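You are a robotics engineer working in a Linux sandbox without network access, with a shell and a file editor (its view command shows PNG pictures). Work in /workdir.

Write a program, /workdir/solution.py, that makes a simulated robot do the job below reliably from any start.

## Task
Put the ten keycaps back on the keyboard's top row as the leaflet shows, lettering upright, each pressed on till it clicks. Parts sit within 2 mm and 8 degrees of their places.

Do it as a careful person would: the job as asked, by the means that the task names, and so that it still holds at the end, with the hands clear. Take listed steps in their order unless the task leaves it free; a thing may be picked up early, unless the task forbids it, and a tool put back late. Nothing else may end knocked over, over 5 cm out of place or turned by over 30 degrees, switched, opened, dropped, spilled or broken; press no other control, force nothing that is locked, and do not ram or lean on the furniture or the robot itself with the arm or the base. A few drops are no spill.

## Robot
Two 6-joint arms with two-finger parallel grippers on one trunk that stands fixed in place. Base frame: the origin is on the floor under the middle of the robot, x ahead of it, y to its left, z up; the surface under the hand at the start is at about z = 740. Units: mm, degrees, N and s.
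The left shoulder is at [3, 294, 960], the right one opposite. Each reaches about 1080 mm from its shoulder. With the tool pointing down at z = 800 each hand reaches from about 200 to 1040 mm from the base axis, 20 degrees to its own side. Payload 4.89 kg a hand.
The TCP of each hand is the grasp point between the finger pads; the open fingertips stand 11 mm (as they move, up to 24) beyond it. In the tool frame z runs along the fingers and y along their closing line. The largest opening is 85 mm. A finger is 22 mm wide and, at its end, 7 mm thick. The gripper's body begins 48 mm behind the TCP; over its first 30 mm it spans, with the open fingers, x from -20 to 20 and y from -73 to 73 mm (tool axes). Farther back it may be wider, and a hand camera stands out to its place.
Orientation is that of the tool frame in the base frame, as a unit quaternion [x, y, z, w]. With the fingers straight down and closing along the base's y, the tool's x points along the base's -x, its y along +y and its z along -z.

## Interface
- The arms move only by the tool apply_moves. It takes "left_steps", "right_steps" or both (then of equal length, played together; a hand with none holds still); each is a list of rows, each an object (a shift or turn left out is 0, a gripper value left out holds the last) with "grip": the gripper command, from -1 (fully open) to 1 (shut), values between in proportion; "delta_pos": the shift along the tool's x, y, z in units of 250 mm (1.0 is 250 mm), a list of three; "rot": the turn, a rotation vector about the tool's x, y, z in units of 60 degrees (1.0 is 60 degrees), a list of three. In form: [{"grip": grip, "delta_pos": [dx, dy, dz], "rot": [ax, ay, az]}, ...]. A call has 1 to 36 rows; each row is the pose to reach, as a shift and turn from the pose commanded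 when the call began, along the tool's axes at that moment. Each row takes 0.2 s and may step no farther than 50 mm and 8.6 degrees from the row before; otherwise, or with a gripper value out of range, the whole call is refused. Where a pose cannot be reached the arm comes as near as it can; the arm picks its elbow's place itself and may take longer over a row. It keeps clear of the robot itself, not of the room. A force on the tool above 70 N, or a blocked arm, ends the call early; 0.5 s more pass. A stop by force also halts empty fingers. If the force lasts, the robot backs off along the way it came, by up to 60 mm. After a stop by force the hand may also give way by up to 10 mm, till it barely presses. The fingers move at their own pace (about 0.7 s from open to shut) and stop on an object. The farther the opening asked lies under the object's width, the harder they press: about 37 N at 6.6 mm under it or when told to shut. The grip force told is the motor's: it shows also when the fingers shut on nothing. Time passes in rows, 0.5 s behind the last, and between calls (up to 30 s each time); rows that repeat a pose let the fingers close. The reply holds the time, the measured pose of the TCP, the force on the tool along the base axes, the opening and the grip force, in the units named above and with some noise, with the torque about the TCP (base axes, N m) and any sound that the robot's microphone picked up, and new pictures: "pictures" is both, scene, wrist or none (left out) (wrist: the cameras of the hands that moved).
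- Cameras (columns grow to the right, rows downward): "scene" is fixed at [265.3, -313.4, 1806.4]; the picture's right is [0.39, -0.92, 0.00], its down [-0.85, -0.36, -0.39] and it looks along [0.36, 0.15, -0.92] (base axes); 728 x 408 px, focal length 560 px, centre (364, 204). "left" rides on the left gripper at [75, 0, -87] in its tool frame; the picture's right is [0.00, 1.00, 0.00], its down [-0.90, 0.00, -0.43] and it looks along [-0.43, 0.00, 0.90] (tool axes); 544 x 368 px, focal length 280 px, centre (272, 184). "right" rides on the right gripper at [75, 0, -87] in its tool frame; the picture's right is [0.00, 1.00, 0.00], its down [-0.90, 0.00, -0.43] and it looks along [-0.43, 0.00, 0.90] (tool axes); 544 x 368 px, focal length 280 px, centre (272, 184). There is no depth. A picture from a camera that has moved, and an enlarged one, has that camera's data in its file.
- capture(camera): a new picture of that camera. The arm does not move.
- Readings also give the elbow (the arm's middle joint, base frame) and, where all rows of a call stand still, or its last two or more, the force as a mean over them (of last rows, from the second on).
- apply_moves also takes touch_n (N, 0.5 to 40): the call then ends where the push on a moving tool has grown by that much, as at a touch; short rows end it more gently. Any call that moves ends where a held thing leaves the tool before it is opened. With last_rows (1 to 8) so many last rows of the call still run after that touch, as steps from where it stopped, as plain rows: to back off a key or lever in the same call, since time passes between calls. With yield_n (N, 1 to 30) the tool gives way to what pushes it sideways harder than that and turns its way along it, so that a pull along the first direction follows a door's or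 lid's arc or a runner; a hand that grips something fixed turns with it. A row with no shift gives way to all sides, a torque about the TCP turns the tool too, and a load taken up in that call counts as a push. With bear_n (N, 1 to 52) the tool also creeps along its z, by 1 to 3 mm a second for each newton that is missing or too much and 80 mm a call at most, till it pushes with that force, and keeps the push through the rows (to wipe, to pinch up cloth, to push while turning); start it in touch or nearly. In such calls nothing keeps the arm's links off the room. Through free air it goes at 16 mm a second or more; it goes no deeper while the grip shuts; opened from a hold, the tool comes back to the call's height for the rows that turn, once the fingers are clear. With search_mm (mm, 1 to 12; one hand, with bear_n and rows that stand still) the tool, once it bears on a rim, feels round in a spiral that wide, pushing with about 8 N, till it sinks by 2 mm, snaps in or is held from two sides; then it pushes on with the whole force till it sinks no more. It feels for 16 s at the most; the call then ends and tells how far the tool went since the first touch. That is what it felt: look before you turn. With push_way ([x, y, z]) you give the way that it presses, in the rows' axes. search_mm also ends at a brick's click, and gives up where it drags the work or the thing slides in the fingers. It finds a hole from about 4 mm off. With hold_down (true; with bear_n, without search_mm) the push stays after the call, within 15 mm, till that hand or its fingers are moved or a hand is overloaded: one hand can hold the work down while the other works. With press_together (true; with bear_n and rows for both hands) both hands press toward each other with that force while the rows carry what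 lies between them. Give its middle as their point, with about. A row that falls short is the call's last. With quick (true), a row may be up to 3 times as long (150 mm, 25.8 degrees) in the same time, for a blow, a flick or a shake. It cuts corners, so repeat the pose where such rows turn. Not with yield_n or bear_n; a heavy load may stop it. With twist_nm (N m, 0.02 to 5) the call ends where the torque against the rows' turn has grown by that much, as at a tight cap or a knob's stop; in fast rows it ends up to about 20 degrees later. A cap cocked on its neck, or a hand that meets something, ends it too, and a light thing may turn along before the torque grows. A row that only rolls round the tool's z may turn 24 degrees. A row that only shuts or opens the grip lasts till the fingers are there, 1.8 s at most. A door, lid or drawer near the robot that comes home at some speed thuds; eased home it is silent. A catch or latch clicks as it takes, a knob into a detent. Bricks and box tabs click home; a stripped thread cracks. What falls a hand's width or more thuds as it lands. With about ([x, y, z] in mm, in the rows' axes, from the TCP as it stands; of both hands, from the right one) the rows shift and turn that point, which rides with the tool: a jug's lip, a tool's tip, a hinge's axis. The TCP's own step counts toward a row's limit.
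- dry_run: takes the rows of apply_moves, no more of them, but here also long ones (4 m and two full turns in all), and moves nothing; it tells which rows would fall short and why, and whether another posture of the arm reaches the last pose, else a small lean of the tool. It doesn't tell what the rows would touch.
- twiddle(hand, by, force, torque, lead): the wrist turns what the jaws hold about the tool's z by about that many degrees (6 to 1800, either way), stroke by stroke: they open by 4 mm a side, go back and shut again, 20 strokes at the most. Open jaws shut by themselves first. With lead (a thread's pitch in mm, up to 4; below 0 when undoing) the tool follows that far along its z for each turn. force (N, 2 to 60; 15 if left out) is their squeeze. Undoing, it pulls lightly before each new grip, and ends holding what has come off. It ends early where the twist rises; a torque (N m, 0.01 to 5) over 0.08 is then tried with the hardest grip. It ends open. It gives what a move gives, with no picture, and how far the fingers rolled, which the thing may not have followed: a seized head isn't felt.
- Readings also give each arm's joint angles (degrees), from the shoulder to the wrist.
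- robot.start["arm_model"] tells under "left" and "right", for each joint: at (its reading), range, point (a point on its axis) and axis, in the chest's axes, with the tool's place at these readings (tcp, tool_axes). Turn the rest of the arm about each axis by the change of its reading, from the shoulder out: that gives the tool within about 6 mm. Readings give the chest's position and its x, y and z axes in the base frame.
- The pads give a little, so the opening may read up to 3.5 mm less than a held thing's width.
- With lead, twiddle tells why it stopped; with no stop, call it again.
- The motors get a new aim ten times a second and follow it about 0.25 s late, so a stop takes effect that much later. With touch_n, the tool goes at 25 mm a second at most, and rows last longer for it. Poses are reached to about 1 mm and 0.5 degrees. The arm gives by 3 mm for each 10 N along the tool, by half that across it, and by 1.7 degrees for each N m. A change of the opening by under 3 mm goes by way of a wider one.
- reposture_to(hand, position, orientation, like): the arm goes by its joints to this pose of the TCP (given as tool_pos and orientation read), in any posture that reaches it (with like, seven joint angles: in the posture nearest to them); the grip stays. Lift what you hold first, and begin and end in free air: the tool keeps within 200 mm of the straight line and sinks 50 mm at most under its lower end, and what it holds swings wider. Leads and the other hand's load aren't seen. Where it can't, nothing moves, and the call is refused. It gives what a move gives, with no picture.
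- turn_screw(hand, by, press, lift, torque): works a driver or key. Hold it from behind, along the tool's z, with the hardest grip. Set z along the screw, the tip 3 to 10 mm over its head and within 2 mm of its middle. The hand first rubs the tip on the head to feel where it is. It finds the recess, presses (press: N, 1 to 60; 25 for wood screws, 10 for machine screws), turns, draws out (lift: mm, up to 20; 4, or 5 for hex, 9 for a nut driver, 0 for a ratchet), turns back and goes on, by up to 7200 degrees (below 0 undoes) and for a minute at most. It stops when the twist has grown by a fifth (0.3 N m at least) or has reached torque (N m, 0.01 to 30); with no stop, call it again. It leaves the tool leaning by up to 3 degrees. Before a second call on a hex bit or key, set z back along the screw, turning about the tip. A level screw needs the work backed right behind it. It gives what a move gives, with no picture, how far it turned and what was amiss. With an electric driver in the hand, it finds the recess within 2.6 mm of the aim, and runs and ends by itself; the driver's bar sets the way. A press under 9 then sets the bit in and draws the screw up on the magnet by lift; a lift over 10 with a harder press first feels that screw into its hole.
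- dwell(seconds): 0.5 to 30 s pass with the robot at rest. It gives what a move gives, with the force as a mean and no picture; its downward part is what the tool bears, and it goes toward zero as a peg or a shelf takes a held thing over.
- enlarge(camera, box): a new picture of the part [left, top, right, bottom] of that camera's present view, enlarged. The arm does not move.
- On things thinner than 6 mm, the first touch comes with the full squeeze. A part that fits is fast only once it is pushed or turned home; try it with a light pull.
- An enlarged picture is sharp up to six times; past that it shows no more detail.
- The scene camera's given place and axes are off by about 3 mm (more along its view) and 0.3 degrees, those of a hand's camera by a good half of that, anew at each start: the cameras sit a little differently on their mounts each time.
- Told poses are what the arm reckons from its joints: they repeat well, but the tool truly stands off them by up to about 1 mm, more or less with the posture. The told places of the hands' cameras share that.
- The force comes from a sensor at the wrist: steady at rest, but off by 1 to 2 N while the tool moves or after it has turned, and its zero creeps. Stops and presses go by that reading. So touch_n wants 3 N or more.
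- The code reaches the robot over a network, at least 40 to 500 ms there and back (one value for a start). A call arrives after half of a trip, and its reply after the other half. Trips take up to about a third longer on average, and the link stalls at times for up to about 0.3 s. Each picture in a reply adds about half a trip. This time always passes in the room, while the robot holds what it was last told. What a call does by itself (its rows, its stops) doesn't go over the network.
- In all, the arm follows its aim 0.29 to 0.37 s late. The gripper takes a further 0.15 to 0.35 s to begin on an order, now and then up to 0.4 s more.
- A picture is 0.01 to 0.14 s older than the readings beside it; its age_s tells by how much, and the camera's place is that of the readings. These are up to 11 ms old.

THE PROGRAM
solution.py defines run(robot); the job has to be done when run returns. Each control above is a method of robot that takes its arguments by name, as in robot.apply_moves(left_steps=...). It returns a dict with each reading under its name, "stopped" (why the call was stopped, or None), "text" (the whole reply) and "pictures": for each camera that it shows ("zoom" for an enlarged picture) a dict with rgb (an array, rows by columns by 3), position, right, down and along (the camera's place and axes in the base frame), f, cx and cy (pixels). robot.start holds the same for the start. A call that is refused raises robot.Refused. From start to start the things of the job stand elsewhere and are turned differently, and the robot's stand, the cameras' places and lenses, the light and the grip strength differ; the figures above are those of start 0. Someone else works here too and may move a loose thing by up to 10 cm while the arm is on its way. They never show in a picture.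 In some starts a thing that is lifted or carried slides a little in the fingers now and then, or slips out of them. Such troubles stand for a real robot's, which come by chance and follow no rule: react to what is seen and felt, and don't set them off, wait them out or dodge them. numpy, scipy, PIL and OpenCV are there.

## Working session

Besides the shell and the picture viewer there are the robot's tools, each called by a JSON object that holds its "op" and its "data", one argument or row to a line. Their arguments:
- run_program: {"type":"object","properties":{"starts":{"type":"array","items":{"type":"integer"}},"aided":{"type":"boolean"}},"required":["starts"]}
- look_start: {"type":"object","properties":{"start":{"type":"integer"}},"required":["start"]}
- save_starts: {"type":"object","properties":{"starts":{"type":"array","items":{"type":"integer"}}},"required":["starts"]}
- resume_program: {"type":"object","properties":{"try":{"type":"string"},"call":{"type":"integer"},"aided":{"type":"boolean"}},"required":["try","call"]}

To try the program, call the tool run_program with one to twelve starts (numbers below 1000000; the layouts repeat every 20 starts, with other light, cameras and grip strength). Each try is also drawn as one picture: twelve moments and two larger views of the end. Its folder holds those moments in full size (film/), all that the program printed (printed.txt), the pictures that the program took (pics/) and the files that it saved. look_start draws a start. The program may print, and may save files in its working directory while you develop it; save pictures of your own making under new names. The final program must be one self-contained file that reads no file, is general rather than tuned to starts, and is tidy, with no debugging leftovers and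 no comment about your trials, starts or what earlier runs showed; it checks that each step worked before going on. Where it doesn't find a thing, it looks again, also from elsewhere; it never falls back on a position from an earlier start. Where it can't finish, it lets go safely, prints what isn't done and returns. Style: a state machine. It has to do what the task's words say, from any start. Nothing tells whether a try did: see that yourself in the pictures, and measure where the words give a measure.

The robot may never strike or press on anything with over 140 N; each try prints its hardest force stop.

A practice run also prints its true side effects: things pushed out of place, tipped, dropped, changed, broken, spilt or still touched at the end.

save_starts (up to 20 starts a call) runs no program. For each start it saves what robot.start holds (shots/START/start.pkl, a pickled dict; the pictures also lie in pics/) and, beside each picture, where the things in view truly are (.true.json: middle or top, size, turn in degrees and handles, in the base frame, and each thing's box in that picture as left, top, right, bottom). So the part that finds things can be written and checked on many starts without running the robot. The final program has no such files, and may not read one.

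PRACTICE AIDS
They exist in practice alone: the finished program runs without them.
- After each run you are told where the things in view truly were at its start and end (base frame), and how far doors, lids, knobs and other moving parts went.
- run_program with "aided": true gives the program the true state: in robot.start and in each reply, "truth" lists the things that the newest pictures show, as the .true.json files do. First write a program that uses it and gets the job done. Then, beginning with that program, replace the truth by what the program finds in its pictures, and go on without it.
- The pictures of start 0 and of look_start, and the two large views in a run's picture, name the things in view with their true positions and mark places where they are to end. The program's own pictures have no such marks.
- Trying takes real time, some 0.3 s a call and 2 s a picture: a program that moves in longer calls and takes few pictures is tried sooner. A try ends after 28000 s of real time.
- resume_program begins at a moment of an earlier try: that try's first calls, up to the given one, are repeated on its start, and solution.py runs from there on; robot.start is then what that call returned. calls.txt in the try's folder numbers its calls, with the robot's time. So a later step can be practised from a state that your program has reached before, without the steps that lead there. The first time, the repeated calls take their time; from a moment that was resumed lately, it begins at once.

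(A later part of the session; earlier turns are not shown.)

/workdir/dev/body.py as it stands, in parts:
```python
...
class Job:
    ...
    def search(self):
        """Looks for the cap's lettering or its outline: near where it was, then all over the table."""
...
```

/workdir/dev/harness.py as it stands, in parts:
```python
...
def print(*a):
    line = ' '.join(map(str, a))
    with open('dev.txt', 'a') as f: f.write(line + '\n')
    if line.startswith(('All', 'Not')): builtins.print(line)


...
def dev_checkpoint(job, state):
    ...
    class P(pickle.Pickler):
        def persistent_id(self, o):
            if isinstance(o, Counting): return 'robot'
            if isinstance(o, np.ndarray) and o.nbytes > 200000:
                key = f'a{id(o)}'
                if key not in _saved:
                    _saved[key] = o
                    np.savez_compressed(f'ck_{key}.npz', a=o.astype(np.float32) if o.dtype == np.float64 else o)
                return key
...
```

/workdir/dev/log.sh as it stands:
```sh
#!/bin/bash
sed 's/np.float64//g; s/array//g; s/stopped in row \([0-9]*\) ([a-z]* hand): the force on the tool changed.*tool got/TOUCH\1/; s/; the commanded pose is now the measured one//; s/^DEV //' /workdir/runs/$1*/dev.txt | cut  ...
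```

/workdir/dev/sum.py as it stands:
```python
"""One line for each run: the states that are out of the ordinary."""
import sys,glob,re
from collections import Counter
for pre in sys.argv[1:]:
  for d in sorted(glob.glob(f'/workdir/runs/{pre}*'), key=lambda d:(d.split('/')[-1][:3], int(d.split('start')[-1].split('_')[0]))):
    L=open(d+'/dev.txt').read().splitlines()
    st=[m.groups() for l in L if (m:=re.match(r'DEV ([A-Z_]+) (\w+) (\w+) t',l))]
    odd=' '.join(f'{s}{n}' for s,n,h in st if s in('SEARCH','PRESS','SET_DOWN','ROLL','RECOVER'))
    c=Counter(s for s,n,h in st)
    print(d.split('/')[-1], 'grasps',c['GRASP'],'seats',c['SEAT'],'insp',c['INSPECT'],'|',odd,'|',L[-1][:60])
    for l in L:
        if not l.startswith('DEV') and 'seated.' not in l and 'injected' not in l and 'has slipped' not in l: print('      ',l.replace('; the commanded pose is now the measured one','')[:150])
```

{"op": "run_program", "data": {
  "starts": [100,101,102,103,109,113,114,115,116,117,118,119]
}}

```text
start 100: the program ran to its end; ended at 673 s after 386 calls; force stops 0; side effects: none; picture: runs/024_start100/film.png
truly, at the start (base frame, mm): function one keycap middle [559.0, -124.0, 745.0], turned -163.0 degrees; function two keycap middle [487.0, -397.0, 745.0], turned 40.0 degrees; function three keycap middle [797.0, -360.0, 745.0], turned 147.0 degrees; function four keycap middle [800.0, -11.0, 745.0], turned -79.0 degrees; function five keycap middle [785.0, -319.0, 745.0], turned -109.0 degrees; function six keycap middle [872.0, 211.0, 745.0], turned 179.0 degrees; function seven keycap middle [709.0, 96.0, 745.0], turned -162.0 degrees; function eight keycap middle [657.0, -546.0, 745.0], turned -176.0 degrees; function nine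 keycap middle [858.0, -461.0, 745.0], turned 29.0 degrees; function ten keycap middle [821.0, 123.0, 745.0], turned 125.0 degrees; grey keycap tray middle [665.0, -387.0, 744.0], turned -90.0 degrees; black keycap tray middle [635.0, 199.0, 744.0], turned -91.0 degrees; metal keyboard middle [680.0, -115.0, 755.0], turned -90.0 degrees
truly, at the end (base frame, mm): function one keycap middle [732.0, -19.0, 765.0], turned -90.0 degrees; function two keycap middle [732.0, -38.0, 765.0], turned -90.0 degrees; function three keycap middle [732.0, -57.0, 765.0], turned -90.0 degrees; function four keycap middle [732.0, -77.0, 765.0], turned -90.0 degrees; function five keycap middle [733.0, -105.0, 765.0], turned -90.0 degrees; function six keycap middle [733.0, -124.0, 765.0], turned -90.0 degrees; function seven keycap middle [733.0, -143.0, 765.0], turned -90.0 degrees; function eight keycap middle [733.0, -162.0, 765.0], turned -90.0 degrees; function nine keycap middle [733.0, -191.0, 765.0], turned -90.0 degrees; function ten keycap middle [733.0, -210.0, 765.0], turned -90.0 degrees; grey keycap tray middle [665.0, -387.0, 744.0], turned -90.0 degrees; black keycap tray middle [635.0, 199.0, 744.0], turned -91.0 degrees; metal keyboard middle [680.0, -115.0, 755.0], turned -90.0 degrees
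All ten keycaps are seated.

start 101: the program ran to its end; ended at 543 s after 354 calls; force stops 0; side effects: none; picture: runs/024_start101/film.png
truly, at the start (base frame, mm): function one keycap middle [398.0, 45.0, 745.0], turned 32.0 degrees; function two keycap middle [469.0, 6.0, 745.0], turned -45.0 degrees; function three keycap middle [367.0, 3.0, 745.0], turned -3.0 degrees; function four keycap middle [697.0, -25.0, 745.0], turned 74.0 degrees; function five keycap middle [681.0, -254.0, 745.0], turned -34.0 degrees; function six keycap middle [509.0, 414.0, 749.0], turned -116.0 degrees; function seven keycap middle [477.0, 156.0, 745.0], turned 7.0 degrees; function eight keycap middle [601.0, -209.0, 749.0], turned -115.0 degrees; function nine keycap middle [698.0, 78.0, 745.0], turned 152.0 degrees; function ten keycap middle [742.0, 272.0, 745.0], turned -80.0 degrees; grey keycap tray middle [542.0, -237.0, 744.0], turned -99.0 degrees; black keycap tray middle [574.0, 356.0, 744.0], turned -86.0 degrees; latte mug middle [890.0, -375.0, 807.0], turned -60.0 degrees; leaflet middle [859.0, 19.0, 873.0], turned -87.0 degrees; metal keyboard middle [580.0, 35.0, 755.0], turned -90.0 degrees; calculator middle [870.0, 455.0, 750.0], turned -78.0 degrees
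truly, at the end (base frame, mm): function one keycap middle [631.0, 131.0, 765.0], turned -89.0 degrees; function two keycap middle [632.0, 112.0, 765.0], turned -90.0 degrees; function three keycap middle [632.0, 93.0, 765.0], turned -90.0 degrees; function four keycap middle [632.0, 74.0, 765.0], turned -90.0 degrees; function five keycap middle [632.0, 45.0, 765.0], turned -89.0 degrees; function six keycap middle [632.0, 26.0, 765.0], turned -90.0 degrees; function seven keycap middle [632.0, 7.0, 765.0], turned -90.0 degrees; function eight keycap middle [632.0, -12.0, 765.0], turned -90.0 degrees; function nine keycap middle [632.0, -41.0, 765.0], turned -90.0 degrees; function ten keycap middle [632.0, -60.0, 765.0], turned -90.0 degrees; grey keycap tray middle [542.0, -237.0, 744.0], turned -99.0 degrees; black keycap tray middle [574.0, 356.0, 744.0], turned -86.0 degrees
All ten keycaps are seated.

start 102: the program ran to its end; ended at 553 s after 345 calls; force stops 0; side effects: none; picture: runs/024_start102/film.png
truly, at the start (base frame, mm): function one keycap middle [482.0, -35.0, 745.0], turned 171.0 degrees; function two keycap middle [778.0, -436.0, 745.0], turned 84.0 degrees; function three keycap middle [538.0, -379.0, 749.0], turned 55.0 degrees; function four keycap middle [738.0, -203.0, 745.0], turned 99.0 degrees; function five keycap middle [835.0, -356.0, 745.0], turned 67.0 degrees; function six keycap middle [409.0, -40.0, 745.0], turned -177.0 degrees; function seven keycap middle [737.0, -40.0, 745.0], turned -62.0 degrees; function eight keycap middle [730.0, -328.0, 745.0], turned -53.0 degrees; function nine keycap middle [745.0, -103.0, 745.0], turned 34.0 degrees; function ten keycap middle [849.0,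 192.0, 745.0], turned 157.0 degrees; black keycap tray middle [615.0, 157.0, 744.0], turned -90.0 degrees; grey keycap tray middle [584.0, -393.0, 744.0], turned -99.0 degrees; metal keyboard middle [630.0, -115.0, 755.0], turned -90.0 degrees; leaflet middle [886.0, -95.0, 873.0], turned -91.0 degrees; latte mug middle [940.0, -525.0, 807.0], turned -60.0 degrees; calculator middle [920.0, 305.0, 750.0], turned -78.0 degrees
truly, at the end (base frame, mm): function one keycap middle [682.0, -20.0, 765.0], turned -90.0 degrees; function two keycap middle [682.0, -39.0, 765.0], turned -90.0 degrees; function three keycap middle [682.0, -58.0, 765.0], turned -89.0 degrees; function four keycap middle [682.0, -77.0, 765.0], turned -89.0 degrees; function five keycap middle [682.0, -105.0, 765.0], turned -90.0 degrees; function six keycap middle [682.0, -125.0, 765.0], turned -90.0 degrees; function seven keycap middle [682.0, -144.0, 765.0], turned -90.0 degrees; function eight keycap middle [682.0, -163.0, 765.0], turned -89.0 degrees; function nine keycap middle [682.0, -191.0, 765.0], turned -90.0 degrees; function ten keycap middle [682.0, -210.0, 765.0], turned -89.0 degrees; grey keycap tray middle [584.0, -393.0, 744.0], turned -99.0 degrees; metal keyboard middle [629.0, -115.0, 755.0], turned -90.0 degrees; black keycap tray middle [615.0, 157.0, 744.0], turned -90.0 degrees
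All ten keycaps are seated.

start 103: the program ran to its end; ended at 569 s after 363 calls; force stops 0; side effects: none; picture: runs/024_start103/film.png
truly, at the start (base frame, mm): function one keycap middle [524.0, 296.0, 749.0], turned 109.0 degrees; function two keycap middle [516.0, 102.0, 745.0], turned 78.0 degrees; function three keycap middle [758.0, -328.0, 745.0], turned 178.0 degrees; function four keycap middle [482.0, -317.0, 745.0], turned -37.0 degrees; function five keycap middle [781.0, -275.0, 745.0], turned 18.0 degrees; function six keycap middle [688.0, 118.0, 745.0], turned 87.0 degrees; function seven keycap middle [452.0, 204.0, 749.0], turned 27.0 degrees; function eight keycap middle [523.0, -140.0, 745.0], turned -64.0 degrees; function nine keycap middle [419.0, -114.0, 745.0], turned -165.0 degrees; function ten keycap middle [504.0, -18.0, 745.0], turned 120.0 degrees; grey keycap tray middle [615.0, -337.0, 744.0], turned -90.0 degrees; black keycap tray middle [533.0, 239.0, 744.0], turned -109.0 degrees; metal keyboard middle [630.0, -65.0, 755.0], turned -90.0 degrees; latte mug middle [940.0, -475.0, 807.0], turned -60.0 degrees; leaflet middle [891.0, 18.0, 873.0], turned -95.0 degrees
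truly, at the end (base frame, mm): function one keycap middle [682.0, 30.0, 765.0], turned -90.0 degrees; function two keycap middle [682.0, 11.0, 765.0], turned -90.0 degrees; function three keycap middle [682.0, -8.0, 765.0], turned -90.0 degrees; function four keycap middle [682.0, -27.0, 765.0], turned -90.0 degrees; function five keycap middle [682.0, -55.0, 765.0], turned -90.0 degrees; function six keycap middle [682.0, -75.0, 765.0], turned -90.0 degrees; function seven keycap middle [682.0, -94.0, 765.0], turned -90.0 degrees; function eight keycap middle [682.0, -113.0, 765.0], turned -90.0 degrees; function nine keycap middle [682.0, -141.0, 765.0], turned -91.0 degrees; function ten keycap middle [682.0, -160.0, 765.0], turned -90.0 degrees; black keycap tray middle [533.0, 239.0, 744.0], turned -109.0 degrees; grey keycap tray middle [615.0, -337.0, 744.0], turned -90.0 degrees; metal keyboard middle [629.0, -65.0, 755.0], turned -90.0 degrees
All ten keycaps are seated.

start 109: the program ran to its end; ended at 547 s after 332 calls; force stops 0; side effects: none; picture: runs/024_start109/film.png
truly, at the start (base frame, mm): function one keycap middle [591.0, 396.0, 745.0], turned 40.0 degrees; function two keycap middle [719.0, -8.0, 745.0], turned 35.0 degrees; function three keycap middle [418.0, -138.0, 745.0], turned 62.0 degrees; function four keycap middle [697.0, -259.0, 745.0], turned 55.0 degrees; function five keycap middle [408.0, -289.0, 745.0], turned 14.0 degrees; function six keycap middle [677.0, 102.0, 745.0], turned -148.0 degrees; function seven keycap middle [577.0, 305.0, 749.0], turned 9.0 degrees; function eight keycap middle [430.0, 42.0, 745.0], turned -41.0 degrees; function nine keycap middle [711.0, -63.0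, 745.0], turned 124.0 degrees; function ten keycap middle [400.0, -13.0, 745.0], turned 16.0 degrees; black keycap tray middle [565.0, 257.0, 744.0], turned -90.0 degrees; grey keycap tray middle [565.0, -287.0, 744.0], turned -90.0 degrees; metal keyboard middle [580.0, -15.0, 755.0], turned -90.0 degrees; leaflet middle [861.0, -56.0, 873.0], turned -92.0 degrees
truly, at the end (base frame, mm): function one keycap middle [632.0, 80.0, 765.0], turned -90.0 degrees; function two keycap middle [632.0, 61.0, 765.0], turned -90.0 degrees; function three keycap middle [632.0, 42.0, 765.0], turned -90.0 degrees; function four keycap middle [632.0, 23.0, 765.0], turned -90.0 degrees; function five keycap middle [632.0, -6.0, 765.0], turned -90.0 degrees; function six keycap middle [632.0, -25.0, 765.0], turned -90.0 degrees; function seven keycap middle [632.0, -44.0, 765.0], turned -90.0 degrees; function eight keycap middle [632.0, -63.0, 765.0], turned -90.0 degrees; function nine keycap middle [632.0, -91.0, 765.0], turned -90.0 degrees; function ten keycap middle [632.0, -110.0, 765.0], turned -90.0 degrees; grey keycap tray middle [565.0, -287.0, 744.0], turned -90.0 degrees; black keycap tray middle [565.0, 257.0, 744.0], turned -90.0 degrees; metal keyboard middle [579.0, -15.0, 755.0], turned -90.0 degrees
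All ten keycaps are seated.

start 113: the program ran to its end; ended at 786 s after 488 calls; force stops 0; side effects: none; picture: runs/024_start113/film.png
truly, at the start (base frame, mm): function one keycap middle [427.0, 153.0, 745.0], turned -140.0 degrees; function two keycap middle [692.0, -18.0, 745.0], turned 108.0 degrees; function three keycap middle [697.0, -111.0, 745.0], turned -14.0 degrees; function four keycap middle [716.0, -152.0, 745.0], turned -137.0 degrees; function five keycap middle [419.0, -97.0, 745.0], turned -19.0 degrees; function six keycap middle [424.0, 21.0, 745.0], turned 40.0 degrees; function seven keycap middle [477.0, 166.0, 745.0], turned 1.0 degrees; function eight keycap middle [566.0, -455.0, 745.0], turned 159.0 degrees; function nine keycap middle [642.0, -219.0, 749.0], turned -5.0 degrees; function ten keycap middle [668.0, 349.0, 749.0], turned 94.0 degrees; latte mug middle [890.0, -425.0, 807.0], turned -60.0 degrees; grey keycap tray middle [580.0, -285.0, 744.0], turned -96.0 degrees; black keycap tray middle [651.0, 293.0, 744.0], turned -94.0 degrees; metal keyboard middle [580.0, -15.0, 755.0], turned -90.0 degrees; leaflet middle [859.0, -37.0, 873.0], turned -95.0 degrees
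truly, at the end (base frame, mm): function one keycap middle [632.0, 81.0, 765.0], turned -90.0 degrees; function two keycap middle [632.0, 62.0, 765.0], turned -90.0 degrees; function three keycap middle [632.0, 43.0, 765.0], turned -90.0 degrees; function four keycap middle [632.0, 24.0, 765.0], turned -90.0 degrees; function five keycap middle [632.0, -5.0, 765.0], turned -90.0 degrees; function six keycap middle [632.0, -24.0, 765.0], turned -90.0 degrees; function seven keycap middle [632.0, -43.0, 765.0], turned -90.0 degrees; function eight keycap middle [632.0, -62.0, 765.0], turned -90.0 degrees; function nine keycap middle [632.0, -91.0, 765.0], turned -90.0 degrees; function ten keycap middle [633.0, -110.0, 765.0], turned -90.0 degrees; grey keycap tray middle [580.0, -285.0, 744.0], turned -96.0 degrees; black keycap tray middle [651.0, 293.0, 744.0], turned -94.0 degrees; metal keyboard middle [579.0, -15.0, 755.0], turned -90.0 degrees
All ten keycaps are seated.

start 114: the program ran to its end; ended at 583 s after 384 calls; force stops 0; side effects: none; picture: runs/024_start114/film.png
truly, at the start (base frame, mm): function one keycap middle [361.0, 39.0, 745.0], turned 77.0 degrees; function two keycap middle [728.0, -74.0, 745.0], turned 51.0 degrees; function three keycap middle [622.0, -499.0, 745.0], turned 100.0 degrees; function four keycap middle [503.0, -190.0, 745.0], turned 77.0 degrees; function five keycap middle [742.0, -238.0, 745.0], turned -16.0 degrees; function six keycap middle [602.0, 315.0, 749.0], turned -70.0 degrees; function seven keycap middle [552.0, 255.0, 749.0], turned 54.0 degrees; function eight keycap middle [392.0, -234.0, 745.0], turned -48.0 degrees; function nine keycap middle [832.0, -320.0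, 745.0], turned -130.0 degrees; function ten keycap middle [500.0, -17.0, 745.0], turned 105.0 degrees; black keycap tray middle [623.0, 246.0, 744.0], turned -109.0 degrees; grey keycap tray middle [615.0, -337.0, 744.0], turned -90.0 degrees; leaflet middle [875.0, 24.0, 873.0], turned -95.0 degrees; metal keyboard middle [630.0, -65.0, 755.0], turned -90.0 degrees; calculator middle [920.0, 355.0, 750.0], turned -78.0 degrees
truly, at the end (base frame, mm): function one keycap middle [682.0, 31.0, 765.0], turned -90.0 degrees; function two keycap middle [682.0, 12.0, 765.0], turned -90.0 degrees; function three keycap middle [682.0, -8.0, 765.0], turned -90.0 degrees; function four keycap middle [682.0, -27.0, 765.0], turned -90.0 degrees; function five keycap middle [682.0, -55.0, 765.0], turned -90.0 degrees; function six keycap middle [682.0, -74.0, 765.0], turned -90.0 degrees; function seven keycap middle [682.0, -93.0, 765.0], turned -90.0 degrees; function ten keycap middle [683.0, -160.0, 765.0], turned -90.0 degrees; grey keycap tray middle [615.0, -337.0, 744.0], turned -90.0 degrees; black keycap tray middle [623.0, 246.0, 744.0], turned -109.0 degrees; metal keyboard middle [629.0, -65.0, 755.0], turned -90.0 degrees
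All ten keycaps are seated.

start 115: the program ran to its end; ended at 677 s after 414 calls; force stops 0; side effects: none; picture: runs/024_start115/film.png
truly, at the start (base frame, mm): function one keycap middle [713.0, 158.0, 745.0], turned -27.0 degrees; function two keycap middle [382.0, -219.0, 745.0], turned -87.0 degrees; function three keycap middle [707.0, -164.0, 745.0], turned -79.0 degrees; function four keycap middle [687.0, -63.0, 745.0], turned -96.0 degrees; function five keycap middle [672.0, -487.0, 745.0], turned 42.0 degrees; function six keycap middle [514.0, 275.0, 749.0], turned 126.0 degrees; function seven keycap middle [438.0, -52.0, 745.0], turned -22.0 degrees; function eight keycap middle [424.0, -94.0, 745.0], turned -12.0 degrees; function nine keycap middle [710.0, -103.0, 745.0], turned -97.0 degrees; function ten keycap middle [703.0, 60.0, 745.0], turned -149.0 degrees; black keycap tray middle [509.0, 208.0, 744.0], turned -76.0 degrees; grey keycap tray middle [565.0, -337.0, 744.0], turned -90.0 degrees; metal keyboard middle [580.0, -65.0, 755.0], turned -90.0 degrees; leaflet middle [847.0, -10.0, 873.0], turned -93.0 degrees; latte mug middle [890.0, -475.0, 807.0], turned -60.0 degrees
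truly, at the end (base frame, mm): function one keycap middle [632.0, 30.0, 765.0], turned -90.0 degrees; function two keycap middle [632.0, 11.0, 765.0], turned -90.0 degrees; function three keycap middle [632.0, -8.0, 765.0], turned -90.0 degrees; function four keycap middle [632.0, -27.0, 765.0], turned -90.0 degrees; function five keycap middle [632.0, -55.0, 765.0], turned -90.0 degrees; function six keycap middle [632.0, -75.0, 765.0], turned -90.0 degrees; function seven keycap middle [632.0, -94.0, 765.0], turned -90.0 degrees; function eight keycap middle [632.0, -113.0, 765.0], turned -90.0 degrees; function nine keycap middle [632.0, -141.0, 765.0], turned -90.0 degrees; function ten keycap middle [632.0, -160.0, 765.0], turned -90.0 degrees; grey keycap tray middle [565.0, -337.0, 744.0], turned -90.0 degrees; black keycap tray middle [509.0, 208.0, 744.0], turned -76.0 degrees; metal keyboard middle [579.0, -65.0, 755.0], turned -90.0 degrees
All ten keycaps are seated.

start 116: the program ran to its end; ended at 527 s after 336 calls; force stops 0; side effects: none; picture: runs/024_start116/film.png
truly, at the start (base frame, mm): function one keycap middle [807.0, 368.0, 745.0], turned 167.0 degrees; function two keycap middle [552.0, 20.0, 745.0], turned -172.0 degrees; function three keycap middle [513.0, -20.0, 745.0], turned 86.0 degrees; function four keycap middle [630.0, -313.0, 749.0], turned -87.0 degrees; function five keycap middle [520.0, -201.0, 745.0], turned 61.0 degrees; function six keycap middle [413.0, 35.0, 745.0], turned -121.0 degrees; function seven keycap middle [716.0, 231.0, 749.0], turned 86.0 degrees; function eight keycap middle [799.0, -2.0, 745.0], turned 29.0 degrees; function nine keycap middle [647.0, -464.0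, 745.0], turned -173.0 degrees; function ten keycap middle [907.0, 184.0, 745.0], turned -93.0 degrees; grey keycap tray middle [660.0, -333.0, 744.0], turned -87.0 degrees; black keycap tray middle [671.0, 216.0, 744.0], turned -86.0 degrees; metal keyboard middle [680.0, -65.0, 755.0], turned -90.0 degrees
truly, at the end (base frame, mm): function one keycap middle [733.0, 30.0, 765.0], turned -90.0 degrees; function two keycap middle [733.0, 11.0, 765.0], turned -90.0 degrees; function three keycap middle [733.0, -8.0, 765.0], turned -90.0 degrees; function four keycap middle [733.0, -27.0, 765.0], turned -90.0 degrees; function five keycap middle [733.0, -55.0, 765.0], turned -90.0 degrees; function six keycap middle [733.0, -74.0, 765.0], turned -90.0 degrees; function seven keycap middle [733.0, -94.0, 765.0], turned -90.0 degrees; function eight keycap middle [733.0, -113.0, 765.0], turned -90.0 degrees; function nine keycap middle [733.0, -141.0, 765.0], turned -90.0 degrees; function ten keycap middle [733.0, -160.0, 765.0], turned -90.0 degrees; grey keycap tray middle [660.0, -333.0, 744.0], turned -87.0 degrees; black keycap tray middle [671.0, 216.0, 744.0], turned -86.0 degrees; metal keyboard middle [680.0, -65.0, 755.0], turned -90.0 degrees
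All ten keycaps are seated.

start 117: the program ran to its end; ended at 802 s after 476 calls; force stops 0; side effects: none; picture: runs/024_start117/film.png
truly, at the start (base frame, mm): function one keycap middle [379.0, 149.0, 745.0], turned -86.0 degrees; function two keycap middle [800.0, -257.0, 745.0], turned -131.0 degrees; function three keycap middle [389.0, -132.0, 745.0], turned -90.0 degrees; function four keycap middle [728.0, -162.0, 745.0], turned 109.0 degrees; function five keycap middle [802.0, -356.0, 745.0], turned 27.0 degrees; function six keycap middle [548.0, 381.0, 745.0], turned -89.0 degrees; function seven keycap middle [449.0, 347.0, 745.0], turned 64.0 degrees; function eight keycap middle [521.0, 9.0, 745.0], turned -130.0 degrees; function nine keycap middle [727.0, -445.0, 745.0], turned 9.0 degrees; function ten keycap middle [751.0, -33.0, 745.0], turned -130.0 degrees; grey keycap tray middle [615.0, -287.0, 744.0], turned -90.0 degrees; black keycap tray middle [615.0, 257.0, 744.0], turned -90.0 degrees; metal keyboard middle [630.0, -15.0, 755.0], turned -90.0 degrees; latte mug middle [940.0, -425.0, 807.0], turned -60.0 degrees; leaflet middle [893.0, 25.0, 873.0], turned -90.0 degrees
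truly, at the end (base frame, mm): function one keycap middle [682.0, 80.0, 765.0], turned -90.0 degrees; function two keycap middle [682.0, 61.0, 765.0], turned -90.0 degrees; function three keycap middle [682.0, 42.0, 765.0], turned -90.0 degrees; function four keycap middle [682.0, 23.0, 765.0], turned -90.0 degrees; function five keycap middle [682.0, -6.0, 765.0], turned -90.0 degrees; function six keycap middle [682.0, -25.0, 765.0], turned -90.0 degrees; function seven keycap middle [682.0, -44.0, 765.0], turned -90.0 degrees; function eight keycap middle [682.0, -63.0, 765.0], turned -89.0 degrees; function nine keycap middle [682.0, -91.0, 765.0], turned -90.0 degrees; function ten keycap middle [682.0, -110.0, 765.0], turned -90.0 degrees; grey keycap tray middle [615.0, -287.0, 744.0], turned -90.0 degrees; black keycap tray middle [615.0, 257.0, 744.0], turned -90.0 degrees
All ten keycaps are seated.

start 118: the program ran to its end; ended at 660 s after 351 calls; force stops 0; side effects: none; picture: runs/024_start118/film.png
truly, at the start (base frame, mm): function one keycap middle [448.0, 216.0, 745.0], turned 109.0 degrees; function two keycap middle [414.0, -154.0, 745.0], turned 93.0 degrees; function three keycap middle [528.0, -321.0, 749.0], turned 145.0 degrees; function four keycap middle [699.0, -178.0, 745.0], turned 43.0 degrees; function five keycap middle [761.0, -238.0, 745.0], turned -22.0 degrees; function six keycap middle [757.0, 319.0, 745.0], turned -1.0 degrees; function seven keycap middle [688.0, 45.0, 745.0], turned -171.0 degrees; function eight keycap middle [537.0, -493.0, 745.0], turned 138.0 degrees; function nine keycap middle [701.0, -45.0, 745.0], turned 151.0 degrees; function ten keycap middle [632.0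, 180.0, 749.0], turned -17.0 degrees; black keycap tray middle [578.0, 199.0, 744.0], turned -85.0 degrees; leaflet middle [846.0, 20.0, 873.0], turned -93.0 degrees; grey keycap tray middle [565.0, -330.0, 744.0], turned -91.0 degrees; metal keyboard middle [580.0, -65.0, 755.0], turned -90.0 degrees; latte mug middle [890.0, -475.0, 807.0], turned -60.0 degrees; calculator middle [870.0, 355.0, 750.0], turned -78.0 degrees
truly, at the end (base frame, mm): function one keycap middle [633.0, 30.0, 765.0], turned -90.0 degrees; function two keycap middle [633.0, 11.0, 765.0], turned -90.0 degrees; function three keycap middle [633.0, -8.0, 765.0], turned -90.0 degrees; function four keycap middle [632.0, -27.0, 765.0], turned -90.0 degrees; function five keycap middle [632.0, -56.0, 765.0], turned -90.0 degrees; function six keycap middle [632.0, -75.0, 765.0], turned -90.0 degrees; function seven keycap middle [632.0, -94.0, 765.0], turned -90.0 degrees; function eight keycap middle [632.0, -113.0, 765.0], turned -90.0 degrees; function nine keycap middle [632.0, -141.0, 765.0], turned -90.0 degrees; function ten keycap middle [632.0, -160.0, 765.0], turned -90.0 degrees; grey keycap tray middle [565.0, -330.0, 744.0], turned -91.0 degrees; black keycap tray middle [578.0, 199.0, 744.0], turned -85.0 degrees; metal keyboard middle [579.0, -65.0, 755.0], turned -90.0 degrees
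All ten keycaps are seated.

start 119: the program ran to its end; ended at 713 s after 474 calls; force stops 0; side effects: none; picture: runs/024_start119/film.png
truly, at the start (base frame, mm): function one keycap middle [587.0, 475.0, 745.0], turned -92.0 degrees; function two keycap middle [391.0, -98.0, 745.0], turned 135.0 degrees; function three keycap middle [546.0, -383.0, 745.0], turned -155.0 degrees; function four keycap middle [760.0, -248.0, 745.0], turned -9.0 degrees; function five keycap middle [686.0, -7.0, 745.0], turned -18.0 degrees; function six keycap middle [432.0, 101.0, 745.0], turned 153.0 degrees; function seven keycap middle [699.0, 230.0, 745.0], turned -24.0 degrees; function eight keycap middle [444.0, -295.0, 745.0], turned -83.0 degrees; function nine keycap middle [694.0, 122.0, 745.0], turned -115.0 degrees; function ten keycap middle [700.0, 175.0, 745.0], turned -94.0 degrees; black keycap tray middle [565.0, 307.0, 744.0], turned -90.0 degrees; grey keycap tray middle [565.0, -237.0, 744.0], turned -90.0 degrees; metal keyboard middle [580.0, 35.0, 755.0], turned -90.0 degrees; leaflet middle [850.0, 80.0, 873.0], turned -85.0 degrees
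truly, at the end (base frame, mm): function one keycap middle [632.0, 130.0, 765.0], turned -90.0 degrees; function two keycap middle [632.0, 111.0, 765.0], turned -90.0 degrees; function three keycap middle [632.0, 92.0, 765.0], turned -90.0 degrees; function four keycap middle [632.0, 73.0, 765.0], turned -90.0 degrees; function five keycap middle [632.0, 44.0, 765.0], turned -90.0 degrees; function six keycap middle [632.0, 25.0, 765.0], turned -90.0 degrees; function seven keycap middle [632.0, 6.0, 765.0], turned -90.0 degrees; function eight keycap middle [632.0, -13.0, 765.0], turned -90.0 degrees; function nine keycap middle [632.0, -41.0, 765.0], turned -90.0 degrees; function ten keycap middle [632.0, -60.0, 765.0], turned -90.0 degrees; black keycap tray middle [565.0, 307.0, 744.0], turned -90.0 degrees; grey keycap tray middle [565.0, -237.0, 744.0], turned -90.0 degrees
All ten keycaps are seated.
```

```bash
cd /workdir; python3 dev/sum.py 024; dev/log.sh 024_start114 | tail -13
```

```text
024_start100 grasps 13 seats 10 insp 1 | SET_DOWN10 SEARCH7 SET_DOWN4 | All ten keycaps are seated.
024_start101 grasps 12 seats 10 insp 1 | SET_DOWN6 | All ten keycaps are seated.
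024_start102 grasps 10 seats 10 insp 1 | PRESS10 | All ten keycaps are seated.
024_start103 grasps 12 seats 10 insp 1 | SET_DOWN7 | All ten keycaps are seated.
024_start109 grasps 10 seats 10 insp 1 |  | All ten keycaps are seated.
024_start113 grasps 15 seats 10 insp 1 | SET_DOWN9 RECOVER9 SEARCH9 SEARCH9 SET_DOWN9 ROLL9 ROLL9 | All ten keycaps are seated.
       SET_DOWN was interrupted: stopped in row 15 (right hand): the held thing left the tool
024_start114 grasps 13 seats 10 insp 1 | SET_DOWN7 PRESS6 SET_DOWN2 | All ten keycaps are seated.
024_start115 grasps 15 seats 10 insp 1 | SET_DOWN9 SEARCH7 RECOVER4 SEARCH4 SET_DOWN4 SET_DOWN3 | All ten keycaps are seated.
       CARRY was interrupted: stopped in row 8 (right hand): the held thing left the tool
024_start116 grasps 10 seats 10 insp 1 |  | All ten keycaps are seated.
024_start117 grasps 17 seats 10 insp 1 | RECOVER10 SEARCH10 SET_DOWN10 ROLL10 ROLL10 SEARCH5 SET_DOWN4 RECOVER4 SEARCH4 | All ten keycaps are seated.
       CARRY was interrupted: stopped in row 8 (right hand): the held thing left the tool
       CARRY was interrupted: stopped in row 7 (right hand): the held thing left the tool
024_start118 grasps 11 seats 10 insp 1 | SET_DOWN5 | All ten keycaps are seated.
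024_start119 grasps 15 seats 10 insp 1 | RECOVER2 SEARCH2 SET_DOWN2 ROLL2 ROLL2 RECOVER1 SEARCH1 | All ten keycaps are seated.
       CARRY was interrupted: stopped in row 15 (right hand): the held thing left the tool
       CARRY was interrupted: stopped in row 8 (left hand): the held thing left the tool
  drift [-0.98 -1.6   0.48]
  inspect 1 [-1.4  0.5  0.7 -0.6  0.5  0. ]
  inspect 2 [-1.4  0.7 -0.1 -0.2  0.1  0.3]
  inspect 3 [-1.5  0.7  0.2 -0.2 -0.2  0.2]
  inspect 4 [-1.1  0.8 -0.1 -0.3 -0.5 -0.1]
  inspect 5 [ 0.6  0.1  0.9 -0.7  0.1  0.2]
  inspect 6 [ 0.3 -0.1  0.4 -0.7 -0.3 -0.4]
  inspect 7 [ 0.2  0.   0.2 -0.6 -0.4 -0.1]
  inspect 8 [ 0.3 -0.   0.  -0.3 -0.3  0.1]
  inspect 9 [ 0.  -0.2  0.9 -0.8  0.1  0.2]
  inspect 10 [-0.  -0.3  0.5  0.2  0.5 -0. ]
FINISH 1 right t None call 383
All ten keycaps are seated.
```

```bash
cd /workdir && dev/log.sh 024_start102 | sed -n '/^APPROACH 10/,/F10 is seated/p'; dev/log.sh 024_start114 | sed -n '/^APPROACH 6/,/F6 is seated/p'; dev/log.sh 024_start113 | sed -n '/^APPROACH 9/,/F9 is seated/p' | grep -v "None$" | head -50; ls runs/024_start102/pics | head -5; ls runs/024_start102/pics | wc -l
```

```text
APPROACH 10 left t None call 103
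  cap (10, ([848.2, 190.9, 750.1]), 157.6, 0.4, 0.998, 18.0, ([2.1, 0.9, 0.4, 0.8, 0. , 0.6]))
  grasps [(-22, 0, 4.9), (-22, 0, 6.9), (-90, 0, 8.6), (-90, 0, 9.8), (68, 0, 11.6), (68, 0, 12.8)]
GRASP 10 left t None call 106
  depth 8.4 tip [841.3 193.5 741.8] -22 0 [0.5, 0.0, -0.3]
  gap 17.2 23.4 [-0.2, -0.9, 0.4]
CARRY 10 left t 136.6 call 111
  skim [76, 68, 60, 52, 44, 36, 28, 21, 21, 21, 21, 21, 21, 21, 21, 21, 21, 21, 21, 21, 21, 21, 26, 34, 42, 42, 42, 42, 42, 42, 42, 42, 42, 42, 42, 42, 42, 42, 42, 42, 42
  held [-6.92 -0.12 15.73] [-0.009  0.008 -1.   ] -179.7 0.995
  neighbour 11 [-0.21 -0.39  0.99 -0.2   0.47  0.1 ]
SEAT 10 left t None call 117
  held [-6.96  0.03 15.68] [-0.006  0.006 -1.   ] -179.7 0.995
  pushed [-0.01 -0.22  5.51  0.32  0.31  0.21] False True
VERIFY 10 left t 162.8 call 124
  verify [ 0.24 -0.13  1.32  0.15 -0.09  0.93] False
PRESS 10 left t None call 125
   left 174.5 [ 682.  -211.1  794.7] [0.7, 0.2, 1.2] 0.0 TOUCH17 snap
  pressed [ 681.9  -211.05  770.5 ] True
VERIFY 10 left t 177.5 call 131
  verify [ 0.15 -0.17 -0.12  0.52  0.6   1.13] True
F10 is seated.
APPROACH 6 left t None call 214
  cap (6, ([602.2, 315.3, 752.7]), -70.2, 1.1, 0.998, 18.0, ([ 0.5, -0.6, -0.4,  0.8, -1.2, -0.1]))
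  grasps [(-70, 0, 3.2), (-70, 0, 3.8), (20, 0, 4.7), (-70, 0, 6.2), (-70, 0, 6.8), (-70, 0, 7.2)]
GRASP 6 left t None call 217
  depth 8.0 tip [603.8 310.6 744.9] -70 0 [-0.5, 0.2, -0.9]
  gap 17.3 24.2 [0.0, 0.0, -1.1]
CARRY 6 left t 318.6 call 222
  skim [21, 21, 21, 21, 21, 22, 22, 22, 22, 22, 22, 22, 22, 27, 35, 43, 43, 43, 43, 43, 43, 43, 43, 43, 43, 43, 43, 43, 43, 43, 43]
  held [ 4.8  -0.29 15.85] [ 0.004 -0.    -1.   ] -0.0 0.99
  neighbour 8 [ 0.87 -0.27 -0.22  0.12 -0.22  0.2 ]
SEAT 6 left t None call 227
  held [ 5.09 -0.33 16.03] [ 0.004 -0.004 -1.   ] -0.0 0.993
  pushed [-0.01  0.04  4.53 -0.1   0.25 -0.28] False True
VERIFY 6 left t 336.8 call 233
  verify [-0.21  0.22  0.76  0.32 -0.67 -0.19] False
PRESS 6 left t None call 234
   left 347.8 [683.5 -75.1 794.4] [0.3, 0.7, 1.4] 0.0 TOUCH15 snap
  pressed [683.55 -75.15 770.2 ] True
VERIFY 6 left t 350.6 call 240
  verify [-0.69  0.06  0.67 -0.18 -0.01 -0.28] True
F6 is seated.
APPROACH 9 right t None call 120
  cap (9, ([ 643.5, -219.6,  752.9]), -4.8, 0.8, 0.998, 18.0, ([ 0.7, -0.2,  1.1, -0.3, -0.3, -0.2]))
  grasps [(-5, 0, 5.6), (-5, 0, 6.6), (-5, 0, 8.2), (-95, 0, 8.6), (85, 0, 9.6), (-95, 0, 9.6)]
GRASP 9 right t None call 123
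  depth 3.2 tip [ 638.1 -219.4  749.9] -5 0 [0.0, -0.3, -0.2]
  gap 16.8 24.6 [0.0, 0.2, -0.4]
SET_DOWN 9 right t 193.1 call 129
  skim [27, 27, 27, 27, 27, 31, 39, 47, 48, 48, 48, 48, 48, 48, 48, 40, 32, 27, 27, 27, 27, 27, 27, 27, 27]
SET_DOWN was interrupted: stopped in row 15 (right hand): the held thing left the tool
RECOVER 9 right t 198.4 call 131
F9 has slipped out of the fingers.
CHOOSE 9 right t None call 135
SEARCH 9 right t None call 135
  blob [ 285. -110.  750.] (None, ([ 285.1, -108.7,  758. ]), 72, 1.0, 18.0)
CHOOSE 9 right t None call 181
  grasps [(-18, 0, 2.6), (-108, 0, 2.9), (-18, 0, 3.6), (-108, 0, 3.9), (72, 0, 4.3), (72, 0, 4.5)]
APPROACH 9 right t None call 182
  cap (None, ([ 285.1, -108.7,  758. ]), 72.0, 0.0, 1.0, 18.0, ([0., 0., 0., 0., 0., 0.]))
  grasps [(-18, 0, 2.6), (-108, 0, 2.9), (-18, 0, 3.6), (-108, 0, 3.9), (72, 0, 4.3), (72, 0, 4.5)]
GRASP 9 right t None call 185
  depth 16.6 tip [ 285.2 -108.4  741.4] -18 0 [-0.1, 0.2, 0.1]
  gap 2.7 0.0 [0.1, 0.8, -0.5]
CHOOSE 9 right t 263.4 call 193
  grasps [(72, 0, 2.7), (72, 0, 3.7), (72, 0, 4.3), (72, 0, 4.5), (72, 0, 5.1), (-18, 0, 6.6)]
APPROACH 9 right t None call 194
CHOOSE 9 right t None call 196
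SEARCH 9 right t None call 196
  blob [ 349. -156.  750.] (None, ([ 348.1, -156.3,  758. ]), 72, 1.0, 18.0)
CHOOSE 9 right t None call 222
  grasps [(-18, 0, 2.6), (-108, 0, 2.9), (-18, 0, 3.6), (72, 0, 3.7), (-108, 0, 3.9), (-18, 0, 4.2)]
APPROACH 9 right t None call 223
  cap (None, ([ 348.1, -156.3,  758. ]), 72.0, 0.0, 1.0, 18.0, ([0., 0., 0., 0., 0., 0.]))
  grasps [(-18, 0, 2.6), (-108, 0, 2.9), (-18, 0, 3.6), (72, 0, 3.7), (-108, 0, 3.9), (-18, 0, 4.2)]
GRASP 9 right t None call 226
  depth 16.7 tip [ 348.1 -156.2  741.3] -18 0 [0.4, 0.3, -0.1]
  gap 17.7 24.7 [0.4, 0.0, -0.1]
SET_DOWN 9 right t 311.0 call 232
  skim [20, 20, 20, 20, 20, 20, 20, 20, 20, 20, 20, 20, 20]
CHOOSE 9 right t 326.2 call 238
  grasps [(90, 32, 11.8)]
APPROACH 9 left t None call 240
  cap (None, ([381.1, -36.8, 758. ]), -0.0, 0.0, 1.0, 18.0, ([-1.2, -0.4,  0. ,  0. ,  0. , -0.1]))
  grasps [(90, 32, 11.8)]
GRASP 9 left t None call 243
  depth 16.9 tip [381.4 -36.8 747. ] 90 32 [-0.4, 0.9, -0.2]
  gap 18.0 24.2 [-0.2, 0.1, 1.0]
ROLL 9 left t 352.2 call 250
  rolled [381.5 -36.4 749.8] 18.0
CHOOSE 9 left t 366.7 call 256
  grasps [(90, 32, 11.8)]
000_left.json
000_left.png
000_right.json
000_right.png
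000_scene.json
198
```

```bash
cd /workdir && grep -h "cap (" runs/02[34]*/dev.txt | sed 's/np.float64//g' | python3 -c "
import sys,re,numpy as np
v=[]
for l in sys.stdin:
    m=re.search(r'cap \((\d+), array\(.*?\), \S+, \S+, \(?([\d.]+)',l)
    if m: v.append(float(m.group(2)))
print('approach',len(v),np.percentile(v,[0,1,5,50]))"; grep -h "held" runs/02[34]*/dev.txt | grep -v "left the" | awk '{print $NF}' | sort -n | head -8 | xargs;  grep -h "blob" runs/02[34]*/dev.txt | grep -v None | awk '{print $NF}' | tr -d ')' | sort -n | head -12 | xargs; cat runs/024_start102/pics/$(ls runs/024_start102/pics | grep zoom | grep json | head -1); grep -h calibration runs/02[34]*/dev.txt | awk -F']' '{print $2,$3}' | sort -n | head -8;  grep -h "DEV table" runs/02[34]*/dev.txt | awk '{print $3}' | sort -n | sed -n '1p;$p;' ; grep -h "DEV table" runs/02[34]*/dev.txt | wc -l
```

```text
approach 240 [0.994 0.995 0.996 0.998]
0.98 0.986 0.986 0.987 0.987 0.987 0.987 0.988
0.987 0.989 0.989 0.989 0.989 0.99 0.99 0.991 0.991 0.992 0.992 0.992
{"position": [664.6, -116.4, 1098.2], "right": [-0.0009, 1.0, 0.0005], "down": [0.9032, 0.0007, 0.4291], "along": [0.4291, 0.0008, -0.9032], "f": 1678.5, "cx": 1631.4, "cy": 418.2, "age_s": 0.039} 27 [10, 3, 10, 5  0.17
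 27 [10, 3, 10, 5  0.18
 27 [10, 5, 9, 3  0.15
 27 [10, 5, 9, 3  0.15
 27 [10, 5, 9, 3  0.15
 27 [10, 5, 9, 3  0.16
 27 [10, 5, 9, 3  0.16
 27 [10, 5, 9, 3  0.17
-0.7998064038719122
4.8399903221252316e-05
40
```

```bash
cd /workdir && for r in runs/01[6-9]* runs/02[0-4]*; do if grep -q "^DEV.*left the tool" $r/dev.txt; then echo == $r; sed 's/np.float64//g; s/array//g' $r/dev.txt | awk '/^DEV.*left the tool/{print prev; print; f=1} /skim/{prev=$0} f&&/blob/&&!/None$/{print; f=0}' | cut -c1-200; fi; done
```

```text
== runs/019_start3
DEV   skim [21, 21, 26, 34, 42, 42, 42, 42, 42, 42, 42, 42, 42, 42, 42, 42, 42, 42, 42, 42, 42, 42, 42, 42, 42, 42]
DEV    left 135.4 [560.1 -76.7 807.3] [-4.2, -1.6, 1.7] 10.3 stopped in row 11 (left hand): the held thing left the tool; the commanded pose is now the measured one None
DEV   blob [516. -39. 750.] (None, ([516.2, -36.2, 758. ]), 68, 1.0, 10.0)
DEV   skim [42, 43, 43, 43, 43, 43, 43, 43, 43, 43, 43, 43, 35, 27, 22, 22, 22]
DEV    right 601.5 [479.4 -64.6 784.9] [0.1, -1.1, -0.3] 10.3 stopped in row 17 (right hand): the held thing left the tool; the commanded pose is now the measured one None
DEV   blob [485. -35. 750.] (None, ([484.8, -31.4, 758. ]), 152, 1.0, 18.0)
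== runs/021_start7
DEV   skim [26, 34, 42, 42, 42, 42, 42, 42, 42, 42, 42, 42, 42, 42, 42, 42, 34, 26, 21, 21, 21]
DEV    left 1497.1 [479.8 -47.5 773.3] [0.1, -0.5, -1.0] 10.9 stopped in row 14 (left hand): the held thing left the tool; the commanded pose is now the measured one None
DEV   blob [480. -66. 750.] (1, ([476.6, -50.6, 748.2]), 175, 0.995, 18.0)
== runs/024_start113
DEV   skim [27, 27, 27, 27, 27, 31, 39, 47, 48, 48, 48, 48, 48, 48, 48, 40, 32, 27, 27, 27, 27, 27, 27, 27, 27]
DEV    right 198.4 [ 490.  -131.4  811.2] [-0.6, 0.9, -1.4] 3.6 stopped in row 15 (right hand): the held thing left the tool; the commanded pose is now the measured one None
DEV   blob [ 285. -110.  750.] (None, ([ 285.1, -108.7,  758. ]), 72, 1.0, 18.0)
== runs/024_start115
DEV   skim [27, 35, 43, 43, 43, 43, 43, 43, 43, 44, 44, 44, 44, 44]
DEV    right 436.1 [604.8 -58.8 808.4] [-0.3, 0.7, -0.6] 2.7 stopped in row 8 (right hand): the held thing left the tool; the commanded pose is now the measured one None
DEV   blob [664. -63. 750.] (4, ([664.8, -63.8, 748.7]), -96, 0.994, 18.0)
== runs/024_start117
DEV   skim [47, 39, 31, 35, 35, 42, 42, 42, 42, 42, 42, 42, 42, 42, 42, 42, 42, 42]
DEV    right 152.2 [678.7 -29.5 806.1] [0.1, 0.0, 0.4] 3.5 stopped in row 8 (right hand): the held thing left the tool; the commanded pose is now the measured one None
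DEV   blob [714. -62. 750.] (None, ([713.5, -61.8, 758. ]), 44, 1.0, 18.0)
DEV   skim [22, 22, 27, 35, 43, 43, 43, 43, 43, 43, 43, 43, 43, 43, 43, 43, 43]
DEV    right 610.0 [546.9   2.5 806.8] [2.6, 0.5, -1.2] 2.9 stopped in row 7 (right hand): the held thing left the tool; the commanded pose is now the measured one None
DEV   blob [488. -18. 750.] (4, ([487.9, -19.8, 747.1]), -177, 0.995, 18.0)
== runs/024_start119
DEV   skim [22, 22, 22, 22, 22, 22, 22, 22, 27, 35, 43, 43, 43, 43, 43, 43, 43, 43, 43, 43, 43, 43, 43, 43]
DEV    right 426.8 [516.8  34.2 808.4] [2.2, -1.8, 1.8] 2.1 stopped in row 15 (right hand): the held thing left the tool; the commanded pose is now the measured one None
DEV   blob [432. -23. 750.] (None, ([431.4, -21.1, 758. ]), 96, 1.0, 18.0)
DEV   skim [21, 21, 21, 21, 21, 21, 21, 21, 21, 21, 21, 21, 21, 21, 21, 21, 21, 26, 34, 42, 42, 42, 42, 42, 42, 42, 42]
DEV    left 650.0 [588.8 391.8 785. ] [0.1, 0.1, -0.4] 2.9 stopped in row 8 (left hand): the held thing left the tool; the commanded pose is now the measured one None
DEV   blob [591. 465. 750.] (1, ([591.8, 466.8, 748.6]), -75, 0.996, 18.0)grep: runs/016_start13/dev.txt: No such file or directory
grep: runs/016_start18/dev.txt: No such file or directory
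grep: runs/016_start7/dev.txt: No such file or directory
grep: runs/016_start9/dev.txt: No such file or directory
grep: runs/017_start13/dev.txt: No such file or directory
grep: runs/017_start18/dev.txt: No such file or directory
grep: runs/017_start2/dev.txt: No such file or directory
grep: runs/017_start3/dev.txt: No such file or directory
grep: runs/017_start9/dev.txt: No such file or directory
```

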